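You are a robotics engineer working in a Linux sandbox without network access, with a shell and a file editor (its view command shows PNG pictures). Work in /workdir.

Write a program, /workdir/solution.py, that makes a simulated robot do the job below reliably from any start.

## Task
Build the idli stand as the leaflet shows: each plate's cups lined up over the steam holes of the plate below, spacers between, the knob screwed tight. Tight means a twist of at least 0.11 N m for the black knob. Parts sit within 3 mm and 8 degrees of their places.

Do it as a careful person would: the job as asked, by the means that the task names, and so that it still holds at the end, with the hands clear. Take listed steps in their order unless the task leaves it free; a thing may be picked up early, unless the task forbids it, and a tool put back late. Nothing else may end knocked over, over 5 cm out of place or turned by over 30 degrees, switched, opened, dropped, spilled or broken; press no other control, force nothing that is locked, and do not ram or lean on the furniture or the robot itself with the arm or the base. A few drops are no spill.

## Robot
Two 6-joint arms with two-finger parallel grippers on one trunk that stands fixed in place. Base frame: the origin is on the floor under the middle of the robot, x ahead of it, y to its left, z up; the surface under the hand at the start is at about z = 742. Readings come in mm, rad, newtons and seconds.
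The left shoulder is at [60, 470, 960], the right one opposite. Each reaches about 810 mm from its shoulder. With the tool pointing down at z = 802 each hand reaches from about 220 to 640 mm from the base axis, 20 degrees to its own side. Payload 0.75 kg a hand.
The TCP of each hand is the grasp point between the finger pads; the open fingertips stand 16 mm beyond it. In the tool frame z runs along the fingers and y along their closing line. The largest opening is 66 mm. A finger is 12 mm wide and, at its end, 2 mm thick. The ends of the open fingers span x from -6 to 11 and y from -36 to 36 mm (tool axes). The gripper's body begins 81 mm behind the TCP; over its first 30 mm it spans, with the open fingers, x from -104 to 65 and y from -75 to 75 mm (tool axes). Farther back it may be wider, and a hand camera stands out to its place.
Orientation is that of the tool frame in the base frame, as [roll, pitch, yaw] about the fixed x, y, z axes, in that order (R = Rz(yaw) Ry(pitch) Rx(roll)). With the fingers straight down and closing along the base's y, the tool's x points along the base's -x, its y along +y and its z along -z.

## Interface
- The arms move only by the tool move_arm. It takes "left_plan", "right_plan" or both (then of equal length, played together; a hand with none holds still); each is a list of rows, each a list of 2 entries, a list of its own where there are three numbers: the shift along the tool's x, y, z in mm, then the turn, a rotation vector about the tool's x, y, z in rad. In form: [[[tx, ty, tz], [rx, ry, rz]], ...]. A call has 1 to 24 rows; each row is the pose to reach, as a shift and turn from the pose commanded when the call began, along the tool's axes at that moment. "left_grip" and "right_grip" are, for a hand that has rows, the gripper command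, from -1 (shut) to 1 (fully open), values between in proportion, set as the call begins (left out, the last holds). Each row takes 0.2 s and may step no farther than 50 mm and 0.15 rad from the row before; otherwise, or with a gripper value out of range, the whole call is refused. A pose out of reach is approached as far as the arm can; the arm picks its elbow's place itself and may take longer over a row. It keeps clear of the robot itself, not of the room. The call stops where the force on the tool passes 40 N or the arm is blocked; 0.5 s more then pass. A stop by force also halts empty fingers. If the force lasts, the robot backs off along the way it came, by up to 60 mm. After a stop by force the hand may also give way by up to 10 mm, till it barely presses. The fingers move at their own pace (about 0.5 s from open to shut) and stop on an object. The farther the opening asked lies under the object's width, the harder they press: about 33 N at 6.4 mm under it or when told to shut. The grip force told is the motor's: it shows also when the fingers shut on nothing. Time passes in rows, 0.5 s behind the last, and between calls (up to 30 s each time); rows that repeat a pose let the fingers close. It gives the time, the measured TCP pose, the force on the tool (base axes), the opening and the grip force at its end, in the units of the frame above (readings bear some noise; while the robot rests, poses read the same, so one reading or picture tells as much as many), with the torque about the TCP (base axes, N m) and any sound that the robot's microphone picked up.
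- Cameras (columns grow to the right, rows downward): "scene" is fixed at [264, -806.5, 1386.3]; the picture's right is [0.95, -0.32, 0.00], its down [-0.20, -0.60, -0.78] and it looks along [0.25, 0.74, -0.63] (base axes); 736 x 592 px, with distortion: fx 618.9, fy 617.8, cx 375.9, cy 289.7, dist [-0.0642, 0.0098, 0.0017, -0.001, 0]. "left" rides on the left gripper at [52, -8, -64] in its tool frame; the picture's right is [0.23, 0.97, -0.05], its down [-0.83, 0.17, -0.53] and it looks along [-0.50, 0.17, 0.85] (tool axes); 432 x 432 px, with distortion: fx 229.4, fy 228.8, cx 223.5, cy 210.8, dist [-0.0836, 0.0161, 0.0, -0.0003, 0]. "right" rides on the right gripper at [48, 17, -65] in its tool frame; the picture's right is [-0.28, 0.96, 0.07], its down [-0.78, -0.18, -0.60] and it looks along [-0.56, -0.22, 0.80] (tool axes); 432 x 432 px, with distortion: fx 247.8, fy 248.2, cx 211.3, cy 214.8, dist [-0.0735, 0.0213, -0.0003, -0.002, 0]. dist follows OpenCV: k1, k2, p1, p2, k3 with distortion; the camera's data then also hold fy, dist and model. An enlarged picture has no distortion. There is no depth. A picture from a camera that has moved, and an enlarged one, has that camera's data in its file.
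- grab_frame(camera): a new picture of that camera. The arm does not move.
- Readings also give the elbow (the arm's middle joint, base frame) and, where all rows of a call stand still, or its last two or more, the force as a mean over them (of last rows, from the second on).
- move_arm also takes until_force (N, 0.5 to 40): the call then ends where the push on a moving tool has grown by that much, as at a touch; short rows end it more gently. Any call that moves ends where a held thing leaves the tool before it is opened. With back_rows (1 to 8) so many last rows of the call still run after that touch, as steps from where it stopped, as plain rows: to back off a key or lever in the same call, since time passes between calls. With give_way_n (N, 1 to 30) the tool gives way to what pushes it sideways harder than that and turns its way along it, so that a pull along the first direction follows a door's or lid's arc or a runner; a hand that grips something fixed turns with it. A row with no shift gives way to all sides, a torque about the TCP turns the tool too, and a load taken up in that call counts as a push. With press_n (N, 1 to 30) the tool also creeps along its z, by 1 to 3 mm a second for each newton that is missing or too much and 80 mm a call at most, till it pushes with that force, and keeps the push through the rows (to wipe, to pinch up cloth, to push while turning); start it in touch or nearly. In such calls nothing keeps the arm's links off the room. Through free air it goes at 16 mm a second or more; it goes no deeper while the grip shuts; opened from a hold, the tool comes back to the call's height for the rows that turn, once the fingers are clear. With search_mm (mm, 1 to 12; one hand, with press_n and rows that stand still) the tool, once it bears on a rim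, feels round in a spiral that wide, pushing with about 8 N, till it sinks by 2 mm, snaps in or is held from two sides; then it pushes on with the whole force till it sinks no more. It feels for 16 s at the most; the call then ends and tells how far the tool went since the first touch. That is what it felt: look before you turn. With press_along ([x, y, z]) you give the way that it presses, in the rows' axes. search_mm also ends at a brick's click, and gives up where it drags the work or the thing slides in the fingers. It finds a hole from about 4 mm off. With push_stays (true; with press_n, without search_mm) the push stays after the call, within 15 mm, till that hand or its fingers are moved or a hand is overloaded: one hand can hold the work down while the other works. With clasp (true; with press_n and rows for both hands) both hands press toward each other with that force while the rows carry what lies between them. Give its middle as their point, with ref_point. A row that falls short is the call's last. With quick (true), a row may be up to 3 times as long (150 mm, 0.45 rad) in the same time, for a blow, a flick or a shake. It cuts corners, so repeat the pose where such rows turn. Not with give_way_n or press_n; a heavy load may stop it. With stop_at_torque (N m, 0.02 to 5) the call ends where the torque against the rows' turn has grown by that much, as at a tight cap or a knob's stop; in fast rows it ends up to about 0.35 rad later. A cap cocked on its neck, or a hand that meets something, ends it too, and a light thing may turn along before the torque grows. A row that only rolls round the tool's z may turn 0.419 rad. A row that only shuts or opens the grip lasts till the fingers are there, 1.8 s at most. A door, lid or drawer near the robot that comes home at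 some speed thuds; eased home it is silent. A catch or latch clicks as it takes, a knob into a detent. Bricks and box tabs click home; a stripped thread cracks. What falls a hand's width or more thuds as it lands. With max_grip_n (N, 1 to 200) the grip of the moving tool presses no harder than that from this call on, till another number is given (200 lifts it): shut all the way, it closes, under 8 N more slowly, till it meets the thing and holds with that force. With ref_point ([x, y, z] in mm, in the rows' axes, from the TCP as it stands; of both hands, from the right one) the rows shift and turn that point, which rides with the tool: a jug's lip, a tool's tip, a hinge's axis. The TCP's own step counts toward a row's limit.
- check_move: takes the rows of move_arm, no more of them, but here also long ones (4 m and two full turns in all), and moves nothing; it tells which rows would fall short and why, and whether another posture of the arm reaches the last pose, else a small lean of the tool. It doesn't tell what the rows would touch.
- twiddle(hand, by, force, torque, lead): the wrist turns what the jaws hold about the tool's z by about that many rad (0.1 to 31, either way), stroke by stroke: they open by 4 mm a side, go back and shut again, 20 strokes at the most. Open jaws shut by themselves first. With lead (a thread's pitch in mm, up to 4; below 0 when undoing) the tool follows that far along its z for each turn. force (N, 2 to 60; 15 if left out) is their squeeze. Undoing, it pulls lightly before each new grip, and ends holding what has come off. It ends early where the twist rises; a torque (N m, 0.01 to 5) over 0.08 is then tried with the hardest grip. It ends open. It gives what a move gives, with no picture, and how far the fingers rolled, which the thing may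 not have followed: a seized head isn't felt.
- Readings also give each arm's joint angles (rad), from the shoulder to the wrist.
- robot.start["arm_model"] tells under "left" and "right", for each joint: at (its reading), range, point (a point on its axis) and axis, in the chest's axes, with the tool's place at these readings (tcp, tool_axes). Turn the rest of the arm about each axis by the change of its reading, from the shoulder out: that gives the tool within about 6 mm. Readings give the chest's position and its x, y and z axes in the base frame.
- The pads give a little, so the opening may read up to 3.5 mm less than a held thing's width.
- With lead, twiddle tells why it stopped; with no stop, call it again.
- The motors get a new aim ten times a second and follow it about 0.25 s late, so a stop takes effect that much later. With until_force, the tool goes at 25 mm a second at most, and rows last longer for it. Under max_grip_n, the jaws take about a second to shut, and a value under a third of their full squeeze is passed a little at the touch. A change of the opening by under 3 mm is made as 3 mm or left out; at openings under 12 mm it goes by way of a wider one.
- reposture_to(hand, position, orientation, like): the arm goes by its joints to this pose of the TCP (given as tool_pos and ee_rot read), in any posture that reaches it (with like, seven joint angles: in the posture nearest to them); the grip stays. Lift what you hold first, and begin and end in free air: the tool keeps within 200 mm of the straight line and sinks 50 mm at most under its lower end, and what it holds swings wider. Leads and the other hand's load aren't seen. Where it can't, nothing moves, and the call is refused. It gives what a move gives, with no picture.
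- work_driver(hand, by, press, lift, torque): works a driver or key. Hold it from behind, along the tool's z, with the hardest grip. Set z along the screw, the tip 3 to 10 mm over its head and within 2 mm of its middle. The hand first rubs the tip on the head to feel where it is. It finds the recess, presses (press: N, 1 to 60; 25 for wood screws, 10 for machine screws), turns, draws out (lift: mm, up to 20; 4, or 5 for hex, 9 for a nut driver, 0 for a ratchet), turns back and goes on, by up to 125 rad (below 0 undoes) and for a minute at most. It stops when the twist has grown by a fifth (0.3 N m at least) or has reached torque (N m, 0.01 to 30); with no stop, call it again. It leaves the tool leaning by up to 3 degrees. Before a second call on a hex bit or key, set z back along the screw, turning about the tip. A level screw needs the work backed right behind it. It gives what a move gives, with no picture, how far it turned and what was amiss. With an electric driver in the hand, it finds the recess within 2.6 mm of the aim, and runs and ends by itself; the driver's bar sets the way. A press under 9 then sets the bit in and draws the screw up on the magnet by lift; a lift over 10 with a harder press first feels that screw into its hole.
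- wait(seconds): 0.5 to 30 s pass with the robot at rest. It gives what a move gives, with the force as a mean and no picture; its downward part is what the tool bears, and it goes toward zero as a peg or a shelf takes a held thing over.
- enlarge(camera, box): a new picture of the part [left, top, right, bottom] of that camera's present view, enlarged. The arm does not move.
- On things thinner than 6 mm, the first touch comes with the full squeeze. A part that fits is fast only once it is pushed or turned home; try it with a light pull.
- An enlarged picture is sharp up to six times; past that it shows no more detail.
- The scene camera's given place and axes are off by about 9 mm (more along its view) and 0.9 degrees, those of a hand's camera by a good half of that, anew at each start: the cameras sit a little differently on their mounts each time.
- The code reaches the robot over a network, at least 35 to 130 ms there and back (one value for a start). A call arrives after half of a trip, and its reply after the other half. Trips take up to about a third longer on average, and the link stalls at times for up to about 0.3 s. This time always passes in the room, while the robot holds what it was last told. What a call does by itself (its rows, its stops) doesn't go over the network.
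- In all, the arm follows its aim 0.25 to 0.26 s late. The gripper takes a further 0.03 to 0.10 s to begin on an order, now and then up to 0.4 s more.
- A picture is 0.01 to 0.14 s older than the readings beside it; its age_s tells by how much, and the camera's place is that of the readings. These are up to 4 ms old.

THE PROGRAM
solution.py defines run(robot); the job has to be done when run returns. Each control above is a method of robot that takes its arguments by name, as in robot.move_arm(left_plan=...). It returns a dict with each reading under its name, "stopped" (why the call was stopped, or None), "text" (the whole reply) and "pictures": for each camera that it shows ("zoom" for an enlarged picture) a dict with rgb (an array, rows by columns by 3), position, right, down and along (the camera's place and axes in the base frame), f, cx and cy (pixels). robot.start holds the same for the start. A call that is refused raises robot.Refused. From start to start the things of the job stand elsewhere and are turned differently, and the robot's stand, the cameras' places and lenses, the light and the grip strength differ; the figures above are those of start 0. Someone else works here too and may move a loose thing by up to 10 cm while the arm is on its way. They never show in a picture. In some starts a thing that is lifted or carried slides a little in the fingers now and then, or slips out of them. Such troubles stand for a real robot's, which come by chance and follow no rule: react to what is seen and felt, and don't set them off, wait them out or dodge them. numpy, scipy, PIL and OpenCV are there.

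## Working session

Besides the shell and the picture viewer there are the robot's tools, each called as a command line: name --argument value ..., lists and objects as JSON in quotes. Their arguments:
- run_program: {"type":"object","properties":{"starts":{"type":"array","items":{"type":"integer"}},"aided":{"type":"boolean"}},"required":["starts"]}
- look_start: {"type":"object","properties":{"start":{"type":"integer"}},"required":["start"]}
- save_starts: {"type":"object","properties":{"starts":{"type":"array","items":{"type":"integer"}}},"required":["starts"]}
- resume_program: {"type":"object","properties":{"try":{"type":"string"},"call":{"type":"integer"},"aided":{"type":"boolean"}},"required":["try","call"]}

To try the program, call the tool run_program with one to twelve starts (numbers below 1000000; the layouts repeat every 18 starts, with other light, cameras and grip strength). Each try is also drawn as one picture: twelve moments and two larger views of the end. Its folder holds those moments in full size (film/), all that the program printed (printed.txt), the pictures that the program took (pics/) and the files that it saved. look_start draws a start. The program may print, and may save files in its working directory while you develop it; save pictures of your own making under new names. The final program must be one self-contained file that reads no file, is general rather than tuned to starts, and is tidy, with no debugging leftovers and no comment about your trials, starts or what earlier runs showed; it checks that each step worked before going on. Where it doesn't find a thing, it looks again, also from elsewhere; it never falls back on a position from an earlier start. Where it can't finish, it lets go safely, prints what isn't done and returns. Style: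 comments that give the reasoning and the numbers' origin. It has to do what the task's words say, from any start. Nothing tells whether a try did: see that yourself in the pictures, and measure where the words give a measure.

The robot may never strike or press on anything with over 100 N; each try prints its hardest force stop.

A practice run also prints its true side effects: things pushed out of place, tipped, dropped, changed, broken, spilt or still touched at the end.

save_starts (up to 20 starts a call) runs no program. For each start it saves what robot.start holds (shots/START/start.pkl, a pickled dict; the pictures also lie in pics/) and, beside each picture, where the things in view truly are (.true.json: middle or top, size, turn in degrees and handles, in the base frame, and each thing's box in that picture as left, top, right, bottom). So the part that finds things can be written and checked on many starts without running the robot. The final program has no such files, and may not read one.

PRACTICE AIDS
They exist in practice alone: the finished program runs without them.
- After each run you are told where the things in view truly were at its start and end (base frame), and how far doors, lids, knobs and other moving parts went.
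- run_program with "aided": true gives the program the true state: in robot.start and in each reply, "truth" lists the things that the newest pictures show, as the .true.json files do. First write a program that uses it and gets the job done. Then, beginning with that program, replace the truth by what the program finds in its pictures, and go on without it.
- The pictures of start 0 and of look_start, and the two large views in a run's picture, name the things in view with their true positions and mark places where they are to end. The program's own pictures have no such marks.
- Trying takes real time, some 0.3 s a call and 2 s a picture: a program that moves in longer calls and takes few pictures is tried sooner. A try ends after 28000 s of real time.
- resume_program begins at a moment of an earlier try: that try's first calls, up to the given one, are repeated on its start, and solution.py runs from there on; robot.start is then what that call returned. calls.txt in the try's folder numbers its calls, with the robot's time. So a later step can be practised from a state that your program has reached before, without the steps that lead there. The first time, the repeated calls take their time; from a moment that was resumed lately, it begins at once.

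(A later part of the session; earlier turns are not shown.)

```bash
cd /workdir && ls && wc -l src/*.py dev/*.py && cat /tmp/d.py && cat src/80_job.py
```

```text
__pycache__
cache
dev
mk.sh
pics
runs
shots
solution.py
src
start0
   126 src/10_geom.py
   167 src/20_view.py
   136 src/30_parts.py
   309 src/40_arm.py
   257 src/50_table.py
   151 src/60_plan.py
    83 src/70_hand.py
   348 src/80_job.py
    60 dev/base0.py
    38 dev/cal0.py
    55 dev/cal1.py
    23 dev/cal2.py
    21 dev/cal3.py
    50 dev/cal4.py
    44 dev/dbg.py
    68 dev/dbg2.py
    15 dev/e1.py
    19 dev/e10.py
    38 dev/e11.py
    21 dev/e2.py
    26 dev/e3.py
    34 dev/e4.py
    50 dev/e5.py
   105 dev/e6.py
    71 dev/e7.py
    15 dev/e8.py
    36 dev/e9.py
     7 dev/ed.py
    22 dev/fing.py
    26 dev/fing2.py
     7 dev/g10.py
    17 dev/g2.py
    32 dev/g3.py
    25 dev/g4.py
     9 dev/g5.py
    21 dev/g6.py
    10 dev/g7.py
    15 dev/g8.py
    10 dev/g9.py
    27 dev/geo.py
    32 dev/lib.py
    11 dev/mont.py
    19 dev/plot.py
    19 dev/res.py
    10 dev/sv.py
    32 dev/v0.py
  2717 total

def fmt(x):
    if isinstance(x,np.ndarray): return P(x) if x.shape==(4,4) else str(x)
    if isinstance(x,Arm): return x.hand
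    if isinstance(x,Part): return f'{x.kind}{x.place.round()}'
    if isinstance(x,(list,tuple)): return '('+', '.join(map(fmt,x[:4]))+')'
    if isinstance(x,float): return '%.2f'%x
    return str(x)
def say(*a): print(f"{LAST[0]['time']:.0f}s v{len(VIEWS)-1}",*a)
def spy(owner,name,pre=None,post=None):
    f=owner[name] if isinstance(owner,dict) else getattr(owner,name)
    def g(*a,**k):
        if pre: say(name,pre(*a))
        r=f(*a,**k)
        if post: say(' ',name,'->',post(r,*a))
        return r
    if isinstance(owner,dict): owner[name]=g
    else: setattr(owner,name,g)
def ag(): return ' '.join('%.2f'%n[1] for n in VIEWS[-1]['notes'])
def tl(a,t): return f"tilt {np.pi-lean(t):.2f} turn {wrap(bearing(t[:,1])-np.pi/2-a.outward(t[:3,3])):.2f} slack {a.slack(t):.2f}"
spy(Job,'add',lambda s,k:'=========== '+k)
spy(Job,'move',lambda s,p,*a:'======= '+fmt(p)+fmt(a))
spy(Job,'pick',lambda s,a,p,t:f"{a.hand} {fmt(p)} {tl(a,t)}")
spy(Job,'inspect',None,lambda r,s,a:f"{a.hand} count {s.count} {fmt(s.table.top_plate) if s.count else s.table.stand.place} z/s {s.count and (s.table.top_plate[2,3]-s.table.height)/s.table.scale:.1f} [{ag()}]")
spy(Job,'find_tip',None,lambda r,s,a:f"{r} rel {r-s.table.stand.place-ROD_TOP*s.table.scale*UP} "+' '.join('%.2f'%v['notes'][0][1] for v in VIEWS[-5:] if v['tag']=='find_tip'))
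spy(Table,'calibrate',None,lambda r,s:f"n {len(s.survey.sightings)} misfit {np.percentile(r,[50,90,100])} tips {len(s.survey.tips)} scale {s.scale:.3f} z {s.height:.1f}")
spy(Table,'scan',None,lambda r,s,*a:' '.join(map(fmt,[s.stand]+s.parts)))
spy(globals(),'track',None,lambda r,a,k,f,*x:f"{k} w {a.opening} [{ag()}] "+('None' if r is None else f"{(inverse(f)@r)[:3,3]} {np.degrees(rotvec(inverse(f)@r))}"))
spy(Arm,'lower',None,lambda r,a,g,p=TIP,*x:f"{r} gap {apply(a.tool,p)-apply(g,p)} lag {a.reading[2,3]-a.command[2,3]:.1f} {tl(a,g)} w {a.opening}")
_cal=Table.calibrate
def _ccal(T):
    import glob
    st=T.arms[0].robot.start
    key='cal3_%.1f_%.1f.pkl'%(st['left_tool_pos'][0],st['pictures']['left']['f'])
    fs=glob.glob('/workdir/runs/*/'+key) if USE_CACHE else []
    if fs:
        A,T.survey.scale,T.survey.table=pickle.load(open(sorted(fs)[-1],'rb'))
        for a,x in zip(T.arms,A):
            a.zero_errors,a.base,a.mount=x; a.reposture(pose(pointing_down(0), [340, 440 * a.side, T.height + SCAN_HEIGHT]))
    else:
        _cal(T)
        pickle.dump(([(a.zero_errors,a.base,a.mount) for a in T.arms],T.scale,T.height),open(key,'wb'))
Table.calibrate=_ccal
USE_CACHE=True
def run(robot):
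    J=Job(robot)
    try: J.do()
    except BaseException: traceback.print_exc()
    T=J.table
    dump(**EXTRA,scale=T.scale,table=T.height,start=robot.start,arms=[(a.zero_errors,a.base,a.mount,a.command) for a in T.arms],stand=T.stand and T.stand.frame,top_plate=T.top_plate,room=T.room,load=J.load and (J.load.arm.hand,J.load.held))
    print('\n'*30+' '*2500)
STEPS=open('steps.txt','w')
_send=Arm.send
def _dsend(s,c,*a,**k):
    import sys
    f=sys._getframe(1); names=f.f_code.co_name+'<'+f.f_back.f_code.co_name
    try: return _send(s,c,*a,**k)
    finally:
        r=LAST[0]; t=s.tool
        print(r['time'],s.hand[0],names,len(c),'tip',apply(t,TIP).round(1),'ax',np.degrees(t[:2,2]).round(1),'yaw %.1f'%np.degrees(bearing(t[:,1])),'lead',(1000*(s.chain.joints(s.command)-s.chain.joints(s.reading))).round().astype(int),'F',r[s.hand+'_ft_force'],'w',s.opening,r['stopped'] or '',r.get('sound') or '',file=STEPS,flush=True)
Arm.send=_dsend
EXTRA={}
spy(Job,'screw',lambda s:'=========== ',lambda r,s:f"twist {s.twist:.3f} gap {s.knob[2,3]-s.table.top_plate[2,3]-10*s.table.scale:.1f}")
spy(Job,'tighten',None,lambda r,*a:'%.3f'%r)
spy(Arm,'twist',None,lambda r,*a:'%.3f'%r)
spy(globals(),'knob_on_hub',None,lambda r,v,h,s:f"{r[0][:3,3]-h} {r[1]:.2f}")
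spy(Job,'align',lambda s:'error %.1f'%np.degrees(wrap(s.due_yaw-bearing(s.table.top_plate[:,0]),THIRD)))
spy(Table,'unexplained',None,lambda r,*a:str(r))
def run(robot):
    D=pickle.load(open('/workdir/runs/022_start%d/log.pkl'%(2 if robot.wait(seconds=.5)['time']<680 else 4),'rb'))
    class R:
        start=D['start']
        def __getattr__(s,n): return getattr(robot,n)
    J=Job(R()); T=J.table
    T.survey.scale,T.survey.table,T.room=D['scale'],D['table'],D['room']; now=robot.wait(seconds=.5)
    for a,x in zip(J.arms,D['arms']):
        a.zero_errors,a.base,a.mount,_=x; a.read(now); a.reposture(a.tool)
    p=np.array([341.6,-32.6,848] if robot.wait(seconds=.5)['time']<680 else [437.9,-78.5,848]); T.top_plate=pose(np.eye(3),p); T.stand=Part('foot',pose(np.eye(3),T.resting('foot',p)))
    try:
        J.inspect(J.arms[1])
        for _ in range(3):
            if J.twist<=TIGHT: J.screw()
        J.free_hands()
    except BaseException: traceback.print_exc()
    dump(); print('\n'*30+' '*2500)


# ----------------------------------------------------------------- the job

ANY_YAW = np.radians(np.arange(0, 360, 15))
# The task asks for 0.11 N m; the reading scatters by 0.02, friction by as much.
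TIGHT = 0.18
# How far the last joint is turned each way; the controller stops it at 2.97 rad.
WRIST_LIMIT = 2.8


class Job:
    def __init__(self, robot):
        self.robot = robot
        self.arms = [Arm(robot, hand) for hand in ("left", "right")]
        self.table = Table(self.arms)
        self.planner = Planner(self.table)
        self.load = None
        # Parts on the rod, the knob's pose there, and the yaw still owed to the top plate.
        self.count, self.knob, self.due_yaw = 0, None, None
        self.twist = 0.0

    def seat(self):
        """The height at which the next part's underside comes to rest."""
        table = self.table
        if self.count == 0:
            return table.height + COLLAR_TOP * table.scale
        if ORDER[self.count] == "knob":
            return table.height + (ROD_TOP - KNOB_LEAD_IN) * table.scale
        return table.top_plate[2, 3] + (HUB_HEIGHT + (self.count % 2 == 0) * SPACER_HEIGHT) * table.scale

    def inspect(self, arm):
        """Counts the parts on the rod, from the top plate's height and from
        whether a spacer or the knob sits on it."""
        table, scale = self.table, self.table.scale
        near = table.stand.place + COLLAR_TOP * UP
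        if table.top_plate is not None:
            near[2] = table.top_plate[2, 3]
        evidence = 0.0
        for turn in (0.0, 0.8, -0.8):
            table.hover(arm, near, turn)
            plate = find_plate(arm.look(near, PLATE_RADIUS + 12), near, scale, 15)
            frame = table.examine(arm, "foot", near, 15) if plate is None else plate
            if frame is None:
                continue
            table.stand.place[:2], table.top_plate, self.count = frame[:2, 3], plate, 0
            if plate is None:
                return
            hub, self.count = apply(plate, HUB_HEIGHT * scale * UP), 2 * table.tier(plate) - 1
            if not 0 < self.count < len(ORDER) or lean(plate) > 0.08:
                self.count = 0
            elif ORDER[self.count] == "knob":
                self.knob, agreement = knob_on_hub(arm.look(hub + 16 * UP, 30), hub, scale)
                evidence += 2 * (agreement - 0.38)
            else:
                evidence += spacer_evidence(arm.look(hub + 8 * UP, 22), hub, scale)
            if abs(evidence) > 0.25:
                self.count += int(evidence > 0)
                return
        raise Trouble("the stand cannot be made out where it was")

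    def find_tip(self, arm):
        """The middle of the rod's top, where sight lines from three sides meet."""
        table = self.table
        tip = table.stand.place + ROD_TOP * table.scale * UP
        lines = []
        for turn in (0.0, 0.8, -0.8, -0.4, 0.4):
            table.hover(arm, tip, turn)
            view = arm.look(tip - 8 * UP, 18)
            eye = view.camera[:3, 3]
            frame, agreement = view.fit(table.scale * outline_of("rod", bearing(eye - tip)),
                                        pose(np.eye(3), tip), [9, 9, 0, 0, 0, 0], 4)
            if agreement > 0.35:
                sight = unit(frame[:3, 3] - eye)
                across = np.eye(3) - np.outer(sight, sight)
                lines.append(np.c_[across, across @ frame[:3, 3]])
            for three in itertools.combinations(lines, 3):
                system = np.vstack(three)
                point = np.linalg.lstsq(system[:, :3], system[:, 3], rcond=None)[0]
                if np.abs(system @ np.r_[point, -1]).max() < 0.6 and length(point - tip) < 4:
                    return point
        raise Trouble("the rod's tip cannot be made out")

    def pick(self, arm, part, tool):
        """Takes a part, looking twice on the way down whether it is still there."""
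        table, kind = self.table, part.kind
        grip = inverse(part.frame) @ tool
        if kind == "foot":
            self.inspect(arm)
            table.travel(arm, shifted(part.frame @ grip, 80 * UP), APPROACH_OPENING[kind])
        else:
            table.hover(arm, part.place)
            seen = table.examine(arm, kind, part.place, 10)
            if seen is not None:
                part.place[:2] = seen[:2, 3]
                table.travel(arm, shifted(part.frame @ grip, 45 * UP), APPROACH_OPENING[kind])
                seen = track(arm, kind, part.frame, table.scale, [9, 9, 2 * (kind == "plate"), 0, 0, 0.1])
            if seen is None:
                raise Trouble(f"a {kind} is not where it was")
            part.frame = seen
        tool = part.frame @ grip
        arm.settle(shifted(tool, (55 if kind == "foot" else 20) * UP), across=2, upright=5)
        arm.lower(tool, step=3.5)
        if length(apply(arm.tool, TIP) - apply(tool, TIP)) > 4:
            self.planner.failed_grips.append(tool)
            raise Trouble(f"the hand does not get to a {kind}")
        arm.grip(0)
        self.load = Load(table, arm, part)
        arm.rise(20, pace=5)
        self.load.check()

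    def move(self, part, spots):
        """Puts a part, or the stand, on the first of `spots` that can be reached."""
        for spot in spots:
            place = self.table.resting(part.kind, spot)
            plan = self.planner.transfer(part, [pose(rot_z(yaw), place) for yaw in ANY_YAW])
            if plan is not None:
                break
        else:
            raise Trouble(f"no arm can move the {part.kind} at {part.place.round()}")
        arm, tool, target = plan
        self.pick(arm, part, tool)
        self.load.carry(target)
        self.load.check()
        self.load.set_down(target)
        self.load = None
        return arm

    def arrange(self):
        """Clears a site within reach and puts the stand there."""
        table = self.table
        site = self.planner.site()
        for part in table.parts:
            if self.planner.in_the_way(part, site):
                self.move(part, self.planner.free_spots(part, site))
        if length(site - table.stand.place[:2]) > 0:
            self.inspect(self.move(table.stand, [site]))

    def watch_stand(self, arm):
        """Returns a test of whether the stand's edges still lie where they now
        do in the picture of a parked arm."""
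        table = self.table
        kind, frame = ("plate", table.top_plate) if self.count else ("foot", table.stand.frame)
        outline = table.scale * outline_of(kind, bearing(apply(inverse(frame), arm.camera[:3, 3])))
        aim = frame[:3, 3].copy(), RADIUS[kind] + 15
        frame, agreement = arm.look(*aim).fit(outline, frame, [9, 9, 2, 0.01, 0.01, 0.01], 4)
        return lambda: arm.look(*aim).agreement(apply(frame, outline))[0] > 0.5 * agreement - 0.05

    def choose(self, kind):
        """The nearest part of a kind, and the way to take it to the rod's top."""
        table = self.table
        yaws = ANY_YAW
        if kind == "plate" and self.count:
            yaws = bearing(table.top_plate[:, 0]) + THIRD * np.array([0.5, 1.5, 2.5])
        targets = [pose(rot_z(yaw), table.stand.place + ROD_TOP * table.scale * UP) for yaw in yaws]
        parts = sorted((part for part in table.parts if part.kind == kind),
                       key=lambda part: length(part.place - table.stand.place))
        if not parts:
            raise Trouble(f"no {kind} is to be seen")
        for _ in range(3):
            for part in parts:
                plan = self.planner.transfer(part, targets, onto_stand=True)
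                if plan is not None:
                    return (part,) + plan
            self.move(parts[0], self.planner.free_spots(parts[0], table.stand.place[:2]))
        raise Trouble(f"no arm can take a {kind} to the rod")

    def add(self, kind):
        """Puts the next part on the rod."""
        table, before = self.table, self.count
        part, arm, tool, target = self.choose(kind)
        self.inspect(arm)
        if self.count != before:
            raise Trouble("the rod does not hold what it should")
        tip = self.find_tip(arm)
        unmoved = self.watch_stand(table.other(arm))
        self.pick(arm, part, tool)
        load, mouth = self.load, -(kind == "plate") * HUB_BELOW * table.scale * UP
        yaw = bearing(target[:, 0])
        if kind == "plate" and before:
            yaw += wrap(bearing(table.top_plate[:, 0]) + THIRD / 2 - yaw, THIRD)
        target = pose(rot_z(yaw), tip - mouth)
        load.carry(target)
        for _ in range(3):
            load.check()
            goal, point = load.tool_for(target), apply(load.held, mouth)
            arm.settle(shifted(goal, 14 * UP), point)
            if not unmoved():
                raise Trouble("the stand has moved")
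            if arm.lower(shifted(goal, -7 * UP), point):
                break
            arm.rise(25)
        else:
            raise Trouble(f"the {kind} does not go onto the rod")
        # From here on the rod keeps the part, whatever happens.
        self.load, self.due_yaw = None, yaw if kind == "plate" and before else None
        table.parts.remove(part)
        # The part is let go 1.5 mm short of its seat, since fingertips that bear on
        # a plate turn it as they open. The rod, which stands between the fingers,
        # must stay short of the palm, 97 mm up.
        depth = min(tip[2] - self.seat() - 1.5, 91 / -goal[2, 2])
        arm.lower(shifted(goal, (10 - depth) * UP), point, step=6)
        if self.due_yaw is not None:
            load.check()
            goal, point = load.tool_for(target), apply(load.held, mouth)
            arm.settle(shifted(goal, (8 - depth) * UP), point, across=1.5, upright=5, angle=0.04)
        arm.lower(shifted(goal, -depth * UP), point, step=3)
        arm.grip(44)
        arm.rise(depth + 30, pace=15)
        if kind == "plate":
            table.top_plate = shifted(target, (self.seat() - tip[2]) * UP)
        self.inspect(arm)
        if self.count != before + 1:
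            raise Trouble(f"the {kind} is not seen on the rod")

    def take_on_rod(self, arm, tool, opening):
        """Brings the open fingers down along the rod to `tool`."""
        table = self.table
        above = table.height + (ROD_TOP + KNOB_HEIGHT) * table.scale - apply(tool, TIP)[2]
        table.park(table.other(arm))
        table.travel(arm, shifted(tool, (above + 25) * UP), opening)
        arm.settle(shifted(tool, above * UP), upright=5, angle=0.02)
        arm.lower(shifted(tool, 8 * UP), step=6)
        arm.lower(tool, step=3)
        if length(apply(arm.tool, TIP) - apply(tool, TIP)) > 4:
            raise Trouble("the hand does not get down the rod")

    def align(self):
        """Turns the top plate if it is more than half the allowed 8 degrees off."""
        table = self.table
        for _ in range(3):
            error = wrap(self.due_yaw - bearing(table.top_plate[:, 0]), THIRD)
            if abs(error) < np.radians(4):
                self.due_yaw = None
                return
            plate = Part("plate", table.top_plate)
            arm, tool = self.planner.grip_on_rod(plate)
            self.take_on_rod(arm, tool, APPROACH_OPENING["plate"])
            arm.grip(0)
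            load = Load(table, arm, plate)
            arm.rise(8)
            load.check()
            goal = load.tool_for(pose(rot_z(bearing(plate.frame[:, 0]) + error), plate.place))
            arm.settle(shifted(goal, 7 * UP), load.held[:3, 3], across=1.5, upright=4)
            arm.lower(shifted(goal, 1.5 * UP), load.held[:3, 3])
            arm.grip(44)
            self.inspect(arm)
        raise Trouble("the top plate does not stay lined up")

    def wind_back(self, arm):
        """Opens and rolls back by whole lobes, as far as the last joint goes."""
        arm.balance()
        arm.grip(50)
        arm.roll(-LOBE * ((arm.chain.joints(arm.command)[5] + WRIST_LIMIT) // LOBE), 0.35)

    def tighten(self, arm):
        """Turns the knob on in small steps until it is tight, and returns the
        twist reached. The table's friction alone holds the stand against only
        0.13 N m, so the hand bears down; above 20 N the pads would slide off."""
        arm.roll(-0.08, 0.1)
        arm.roll(0.08, 0.03)
        friction = (arm.twist() + arm.twist()) / 2
        arm.grip(0)
        twists = [0.0]
        for force in (9, 14):
            arm.bear_down(force)
            # Past its seat the knob takes 0.4 N m for each rad: 0.025 a step.
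            for _ in range(12):
                arm.roll(0.06, 0.03)
                twists.append(arm.twist() - friction)
                if min(twists[-2:]) > TIGHT:
                    return min(twists[-2:])
            if np.mean(twists[-4:]) < TIGHT / 2:
                break
        return min(twists[-2:])

    def screw(self):
        """Runs the knob down, about five turns, in strokes of the last joint.
        Lets go early if the hand strays from the knob's head."""
        table, axis = self.table, TIP * [0, 1, 1]
        # The fingers go on two lobes, with the wrist's axis on the rod's.
        arm, tool = self.planner.grip_on_rod(Part("knob", self.knob), tilts=[0.0], point=axis)
        self.take_on_rod(arm, tool, 50)
        resists = False
        for _ in range(10):
            strayed = apply(arm.tool, axis) - apply(table.top_plate, HUB_HEIGHT * table.scale * UP)
            if length(strayed[:2]) > 8 or not 4 < strayed[2] < 20 or lean(arm.tool) < np.pi - 0.05:
                break
            if resists:
                self.twist, resists = self.tighten(arm), False
                if self.twist > TIGHT:
                    break
            else:
                arm.grip(0)
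                if not 20 < arm.opening < 34:
                    raise Trouble("the knob is not between the fingers")
                arm.bear_down(-2)
                stroke = WRIST_LIMIT - arm.chain.joints(arm.command)[5]
                resists = bool(arm.roll(stroke, 0.12, stop_at_torque=0.08)["stopped"])
            self.wind_back(arm)
        arm.balance()
        arm.grip(50)
        arm.rise(45)
        self.inspect(arm)

    def knob_gap(self):
        return self.knob[2, 3] - apply(self.table.top_plate, HUB_HEIGHT * self.table.scale * UP)[2]

    def build(self):
        table = self.table
        was = table.stand
        table.scan(self.count)
        if was is None or length(was.place - table.stand.place) > 10:
            self.due_yaw = None
        self.inspect(table.nearest_arm(table.stand.place))
        if self.count % 2 and self.due_yaw is not None:
            self.align()
        self.arrange()
        while self.count < len(ORDER):
            self.add(ORDER[self.count])
            if self.due_yaw is not None:
                self.align()
        for _ in range(4):
            if self.count == len(ORDER) and self.twist <= TIGHT:
                self.screw()
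        if self.count < len(ORDER) or self.twist <= TIGHT or self.knob_gap() > 3.5:
            raise Trouble("the knob is not screwed home")

    def free_hands(self):
        load, self.load = self.load, None
        if load is not None and load.arm.opening > 3:
            load.arm.rise(30)
            load.carry(load.part.frame)
            load.set_down(load.part.frame)
        for arm in self.arms:
            arm.grip(max(arm.opening, 44))
            self.table.park(arm)
            arm.reposture(arm.tool)

    def do(self):
        self.table.calibrate()
        for _ in range(6):
            try:
                self.build()
                return self.free_hands()
            except Trouble as trouble:
                print(f"Looking the table over again: {trouble}.")
                self.free_hands()
```

```bash
cd /workdir && cat src/40_arm.py
```

```text
# -------------------------------------------------------------------- arms

FULL_OPENING = 66.0
PICTURE_SIDE = 432


class Trouble(Exception):
    """A step did not work; the hands let go and the table is looked over anew."""


def tool_at(place, yaw, tilt, point=TIP):
    axes = pointing_down(yaw, tilt)
    return pose(axes, place - axes @ point)


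def camera_pose(picture):
    axes = np.column_stack([picture["right"], picture["down"], picture["along"]])
    return pose(Rotation.from_matrix(axes).as_matrix(), picture["position"])


class Arm:
    """One arm and its camera, in true poses. The readings are off mainly by
    the joints' zero errors, which `Survey` measures and stores here."""

    def __init__(self, robot, hand):
        self.robot, self.hand = robot, hand
        self.side = 1 if hand == "left" else -1
        self.chain = Chain(robot.start, hand)
        self.zero_errors, self.base = np.zeros(6), np.eye(4)
        self.lens = robot.start["pictures"][hand]
        self.read(robot.start)
        self.given_mount = inverse(self.reading) @ camera_pose(self.lens)
        self.mount = self.given_mount
        self.command = self.reading

    def read(self, reply):
        self.reading = pose(Rotation.from_euler("xyz", reply[self.hand + "_ee_rot"]).as_matrix(),
                            reply[self.hand + "_tool_pos"])
        self.opening = reply[self.hand + "_gripper_width"]
        return reply

    def true_pose(self, reading):
        return self.base @ self.chain.forward(self.chain.joints(reading) + self.zero_errors)

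    def joints_for(self, tool):
        return self.chain.joints(inverse(self.base) @ tool, 0.25) - self.zero_errors

    def slack(self, tool):
        return self.chain.slack(self.joints_for(tool))

    @property
    def tool(self):
        return self.true_pose(self.reading)

    @property
    def camera(self):
        return self.tool @ self.mount

    def outward(self, point):
        return bearing(point[:2] - self.chain.shoulder[:2])

    def rows(self, commands):
        steps = [inverse(self.command) @ command for command in commands]
        return [[step[:3, 3].tolist(), rotvec(step).tolist()] for step in steps]

    def send(self, commands, opening=None, **options):
        """Plays commanded poses, 24 rows to a call."""
        if opening is not None:
            options[self.hand + "_grip"] = float(np.clip(2 * opening / FULL_OPENING - 1, -1, 1))
        for first in range(0, len(commands), 24):
            batch = commands[first:first + 24]
            options[self.hand + "_plan"] = self.rows(batch)
            reply = self.read(self.robot.move_arm(**options))
            self.command = batch[-1]
            reason = reply["stopped"] or "out of reach" in reply["text"] and "out of reach"
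            if reason:
                self.command = self.reading
                if "stop_at_torque" in options and "torque" in reason:
                    break
                raise Trouble(f"the {self.hand} arm did not finish a move ({reason})")
        return reply

    def reaches(self, tool):
        """Whether the controller lets the hand come down to a pose."""
        commands = [self.chain.forward(self.joints_for(shifted(tool, lift * UP))) for lift in (200, 0)]
        reply = self.robot.check_move(**{self.hand + "_plan": self.rows(commands)})
        return "fall short" not in reply["text"]

    def reposture(self, tool):
        """Goes to a pose in free air, after which the command is known exactly."""
        self.command = self.chain.forward(self.joints_for(tool))
        mirror = np.array([-self.side, 1, 1, -self.side, 1, -self.side])
        self.read(self.robot.reposture_to(
            hand=self.hand, position=self.command[:3, 3].tolist(),
            orientation=Rotation.from_matrix(self.command[:3, :3]).as_euler("xyz").tolist(),
            like=np.insert(mirror * self.joints_for(tool), 2, 0).tolist()))

    def path(self, start, end, pace):
        """Rows along a straight line, `pace` mm each. The turn about the
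        vertical goes the way that the joints allow and keeps a load level."""
        first, last = self.chain.joints(start), self.chain.joints(end)
        rough = (last - first) @ [1, 0, 0, 0, 0, -1]
        yaw = rough + wrap(bearing(end[:, 1]) - bearing(start[:, 1]) - rough)
        rest = rotvec(start[:3, :3].T @ rot_z(-yaw) @ end[:3, :3])
        shift = end[:3, 3] - start[:3, 3]
        rows = int(max(length(shift) / pace, (abs(yaw) + length(rest)) / 0.1)) + 1
        return [pose(rot_z(t * yaw) @ start[:3, :3] @ rot(t * rest), start[:3, 3] + t * shift)
                for t in np.arange(1, rows + 1) / rows]

    def go(self, *goals, pace=25.0, opening=None):
        """Moves through true poses, open loop: the hand ends 2 to 25 mm low."""
        rows = [self.command]
        for goal in goals:
            rows += self.path(rows[-1], self.chain.forward(self.joints_for(goal)), pace)
        self.send(rows[1:] + rows[-1:], opening)

    def past_friction(self, goal):
        """The command that takes the hand to a true pose close by. Shoulder and
        elbow stick: to sink, their commands must be less than 0.012 and 0.008 rad
        above them; to lift, 0.06 and 0.04 mrad for each mm of the wrist's reach."""
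        now = self.chain.joints(self.reading)
        change, lead = self.joints_for(goal) - now, self.chain.joints(self.command) - now
        reach = length((apply(self.reading, -self.chain.hand * UP) - self.chain.shoulder)[:2])
        for joint, sinking, lifting in ((1, 0.012, 6e-5 * reach), (2, 0.008, 4e-5 * reach)):
            if change[joint] > 0.002:
                lead[joint] = max(lead[joint], -sinking)
            elif change[joint] < -0.002:
                lead[joint] = min(lead[joint], -lifting)
        return self.chain.forward(now + change + lead)

    def trim(self, goal):
        self.send(self.path(self.command, self.past_friction(goal), 15))

    def rise(self, height, pace=10.0):
        """Straight up. With the shoulder still stuck, the elbow alone would
        first drag the hand 7 mm sideways."""
        start = self.past_friction(shifted(self.tool, 3 * UP))
        self.send(self.path(self.command, start, 30)
                  + self.path(start, shifted(start, (height - 3) * UP), pace))

    def lower(self, goal, point=TIP, step=2.0):
        """Straight down in short steps, which keep `point` within 0.5 mm of its
        line. If something bears the hand (with some 5 N) before it is there,
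        takes the push off again and returns False."""
        for _ in range(80):
            gap = apply(goal, point) - apply(self.tool, point)
            if gap[2] > -0.8:
                return True
            if self.reading[2, 3] - self.command[2, 3] > 6:
                break
            self.trim(shifted(self.tool, np.r_[np.clip(0.5 * gap[:2], -1, 1), max(gap[2], -step)]))
        self.send(self.path(self.command, shifted(self.reading, 6 * UP), 15))
        return False

    def settle(self, goal, point=TIP, across=1.0, upright=3.0, angle=0.03):
        """Trims the command until `point` of the tool is where `goal` has it, to
        within `across` mm sideways and `upright` mm in height."""
        for _ in range(12):
            tool = self.tool
            gap = apply(goal, point) - apply(tool, point)
            turn = rotvec(goal[:3, :3] @ tool[:3, :3].T)
            if length(gap[:2]) < across and abs(gap[2]) < upright and length(turn) < angle:
                return
            turned = rot(0.7 * turn * (length(turn) > angle / 2)) @ tool[:3, :3]
            self.trim(pose(turned, apply(tool, point) + 0.7 * gap - turned @ point))

    def grip(self, opening, **options):
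        self.send([self.command] * 4, opening, **options)

    def roll(self, angle, pace, **options):
        """Turns the last joint alone; clockwise seen from above is positive."""
        turns = np.linspace(0, angle, int(abs(angle) / pace) + 2)[1:]
        return self.send([self.command @ pose(rot_z(turn), np.zeros(3)) for turn in turns], **options)

    def bear_down(self, force):
        """Pushes down with about `force` N. Shoulder and elbow give by 1 rad for
        230 N m; leading each by its own lever keeps the push vertical."""
        joints = self.chain.joints(self.reading)
        lever = length((self.reading[:3, 3] - self.chain.shoulder)[:2])
        joints[1] += force * lever / 230e3
        joints[2] += force * (lever - self.chain.upper * np.sin(joints[1] + self.chain.crank)) / 230e3
        self.send([self.chain.forward(joints)])

    def balance(self):
        """Takes up the 8 N that the motors leave of the arm's weight. Held by
        friction alone, the hand would creep down whenever it rolls."""
        self.bear_down(-8)

    def twist(self):
        """The last joint's torque in N m, its own friction included."""
        return -self.reading[:3, 2] @ self.robot.wait(seconds=1.0)[self.hand + "_moment"]

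    def look(self, point=None, radius=0.0):
        """The whole picture, or the part within `radius` mm of a point."""
        box = np.array([0, 0, PICTURE_SIDE, PICTURE_SIDE])
        if point is not None:
            local = apply(inverse(self.camera), point)
            flat = local[:2] / max(local[2], 1.0)
            k1, k2 = self.lens.get("dist", (0, 0))[:2]
            spread = min(flat @ flat, 2.0)
            middle = self.lens["f"] * flat * (1 + k1 * spread + k2 * spread**2) \
                + [self.lens["cx"], self.lens["cy"]]
            # Enlarging is sharp up to six times, which is 36 px each way.
            half = np.clip(self.lens["f"] * radius * length(local) / max(local[2], 1.0)**2,
                           36, PICTURE_SIDE / 2)
            middle = np.clip(middle, half, PICTURE_SIDE - half)
            box = np.rint(np.r_[middle - half, middle + half]).astype(int)
        picture = self.robot.enlarge(camera=self.hand, box=box.tolist())["pictures"]["zoom"]
        return View(picture, self.camera)

    def hides(self, view, pixels):
        """Which pixels the fingers, taken as wedges with 3 mm to spare, cover."""
        mask = np.zeros(view.light.shape, np.float32)
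        wedge = np.array([[x, y, z] for xs, ys, z in (((-4, 12), (-3, 5), 19), ((-30, 28), (-3, 30), -45),
                                                      ((-80,), (-3, 30), -80))
                          for x in xs for y in ys]) + [0, self.opening / 2, 0]
        for side in (-1, 1):
            corners = view.pixels(apply(self.tool, wedge * [1, side, 1]))
            cv2.fillConvexPoly(mask, cv2.convexHull(corners.astype(np.int32)), 1.0)
        return view.sample(mask, pixels) > 0

    def viewpoint(self, target, height, yaw, tilts=np.arange(0, 0.75, 0.05)):
        """A tool pose at `height` that shows `target` clear of the fingers,
        with the first of `tilts` that the arm reaches."""
        for tilt in tilts:
            camera = pose(pointing_down(yaw, tilt), height * UP) @ self.mount
            sight = camera[:3, :3] @ [0, -0.25, 1]
            seen = camera[:3, 3] + sight * (target[2] - camera[2, 3]) / sight[2]
            tool = pose(pointing_down(yaw, tilt), height * UP + target - seen)
            if self.slack(tool) > 0.1:
                break
        return tool


class Survey:
    """Self-calibration. Plates seen from many postures, and the fingertips,
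    give each arm's joint zero errors and camera mount, the set's size and the
    table's height, all to some tenths of a millimetre."""

    # Doubt about an arm's six joint zeros, its camera's place and axes (the
    # robot's data sheet) and its base.
    ARM_DOUBT = np.r_[[0.05] * 6, [7.0] * 3, [0.02] * 3, [2.0] * 3, [0.01] * 2]

    def __init__(self, arms):
        self.arms = arms
        self.scale, self.table = 0.96, 742.0
        self.plates, self.sightings, self.tips = [], [], []

    def add_fingertips(self, arm):
        for side in (-1, 1):
            tip = TIP + [0, side * arm.opening / 2, 0]
            view = arm.look(apply(arm.tool, tip), 22)
            # Fitted in the camera's axes: it may move across the picture only.
            frame = pose(view.camera[:3, :3], apply(arm.tool, tip))
            frame, agreement = view.fit(fingertip_outline(side) @ arm.mount[:3, :3], frame,
                                        [10, 10, 0, 0, 0, 0.02], 15)
            if agreement > 0.6:
                self.tips.append((arm, tip, view.rays(view.pixels(frame[:3, 3]))))

    def add_plate(self, arm, view, plate, number):
        if number == len(self.plates):
            self.plates.append([plate[0, 3], plate[1, 3], bearing(plate[:, 0])])
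        seen = inverse(view.camera) @ plate
        seen[:3, 3] /= self.scale
        self.sightings.append((arm, arm.chain.joints(arm.reading), seen, number))

    def _adopt(self, x):
        for arm, part in zip(self.arms, x[:34].reshape(2, 17)):
            shoulder = pose(np.eye(3), arm.chain.shoulder)
            arm.zero_errors = part[:6]
            arm.base = nudged(shoulder, np.r_[part[12:], 0]) @ inverse(shoulder)
            arm.mount = nudged(arm.given_mount, part[6:12])
        self.scale, self.table = x[34:36]
        self.plates = list(x[36:].reshape(-1, 3))

    def _misfits(self):
        """In units of the scatter: 0.25 mm and 0.002 rad for a sighting."""
        rows = []
        for arm, q, seen, number in self.sightings:
            x, y, yaw = self.plates[number]
            plate = arm.base @ arm.chain.forward(q + arm.zero_errors) @ arm.mount \
                @ pose(seen[:3, :3], seen[:3, 3] * self.scale)
            place = plate[:3, 3] - [x, y, self.table + CUP_DEPTH * self.scale]
            rows += [place / 0.25,
                     np.r_[plate[:2, 2], wrap(bearing(plate[:, 0]) - yaw, 2 * np.pi / 3)] / 0.002]
        for arm, tip, ray in self.tips:
            local = apply(inverse(arm.mount), tip)
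            rows.append((local - ray * local[2]) / 0.2)
        return np.array(rows)

    def solve(self):
        """Returns each sighting's misfit; stray ones get little weight."""
        count = 3 * len(self.plates)
        doubt = np.r_[self.ARM_DOUBT, self.ARM_DOUBT, 0.05, 15.0, [100, 100, 1] * len(self.plates)]
        expected = np.r_[np.zeros(34), 0.96, 742.0, np.reshape(self.plates, count)]
        x, weight = expected, 1.0

        def misfit(x):
            self._adopt(x)
            return np.r_[(weight * self._misfits()).ravel(), (x - expected) / doubt]

        for limit in (20, 5, 3, 3):
            x = least_squares(misfit, x, x_scale=doubt, max_nfev=5, ftol=1e-3).x
            self._adopt(x)
            sizes = length(self._misfits())
            weight = 1 / np.sqrt(1 + (sizes[:, None] / limit)**2)
        return sizes[:2 * len(self.sightings):2]
```

resume_program --try "022_start2" --call 651 --aided true

```text
start 2: the program ran to its end; ended at 866 s after 104 calls; force stops 0; side effects: none; picture: runs/023_start2/film.png
truly, at the start (base frame, mm): idli stand foot middle [434.0, 27.0, 805.0], turned -97.0 degrees; idli plate middle [502.0, 210.0, 748.0], turned -94.0 degrees; steel spacer middle [346.0, 157.0, 746.0], turned 97.0 degrees; idli plate middle [465.0, -170.0, 748.0], turned -27.0 degrees; steel spacer middle [278.0, 67.0, 746.0], turned -84.0 degrees; idli plate middle [363.0, 339.0, 748.0], turned -14.0 degrees; steel spacer middle [332.0, -162.0, 746.0], turned -104.0 degrees; idli plate middle [366.0, -333.0, 748.0], turned -74.0 degrees; black knob middle [320.0, -83.0, 751.0], turned 75.0 degrees
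truly, at the end (base frame, mm): idli stand foot middle [341.0, -31.0, 805.0], turned -114.0 degrees; idli plate middle [341.0, -31.0, 790.0], turned 176.0 degrees; steel spacer middle [341.0, -32.0, 837.0], turned 81.0 degrees; idli plate middle [341.0, -31.0, 762.0], turned -4.0 degrees; steel spacer middle [341.0, -31.0, 780.0], turned -55.0 degrees; idli plate middle [341.0, -32.0, 847.0], turned -65.0 degrees; steel spacer middle [341.0, -31.0, 808.0], turned -125.0 degrees; idli plate middle [340.0, -31.0, 819.0], turned -5.0 degrees; black knob middle [341.0, -31.0, 870.0], turned 5.0 degrees
```

resume_program --try "022_start4" --call 768 --aided true

```text
start 4: the program ran to its end; ended at 952 s after 131 calls; force stops 0; side effects: none; picture: runs/024_start4/film.png
truly, at the start (base frame, mm): idli stand foot middle [441.0, -75.0, 806.0], turned -90.0 degrees; idli plate middle [486.0, 115.0, 750.0], turned -106.0 degrees; steel spacer middle [349.0, 80.0, 747.0], turned -152.0 degrees; idli plate middle [451.0, -254.0, 750.0], turned -40.0 degrees; steel spacer middle [227.0, -8.0, 747.0], turned -55.0 degrees; idli plate middle [319.0, 258.0, 750.0], turned 12.0 degrees; steel spacer middle [327.0, -189.0, 747.0], turned 34.0 degrees; idli plate middle [351.0, -399.0, 750.0], turned -79.0 degrees; black knob middle [287.0, -113.0, 753.0], turned -78.0 degrees
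truly, at the end (base frame, mm): idli stand foot middle [452.0, -76.0, 806.0], turned -95.0 degrees; idli plate middle [452.0, -76.0, 791.0], turned -94.0 degrees; steel spacer middle [452.0, -76.0, 809.0], turned -172.0 degrees; idli plate middle [453.0, -76.0, 763.0], turned -34.0 degrees; steel spacer middle [452.0, -77.0, 837.0], turned 180.0 degrees; idli plate middle [453.0, -76.0, 847.0], turned -94.0 degrees; steel spacer middle [453.0, -77.0, 781.0], turned 19.0 degrees; idli plate middle [453.0, -76.0, 819.0], turned -34.0 degrees; black knob middle [452.0, -76.0, 870.0], turned 32.0 degrees
```

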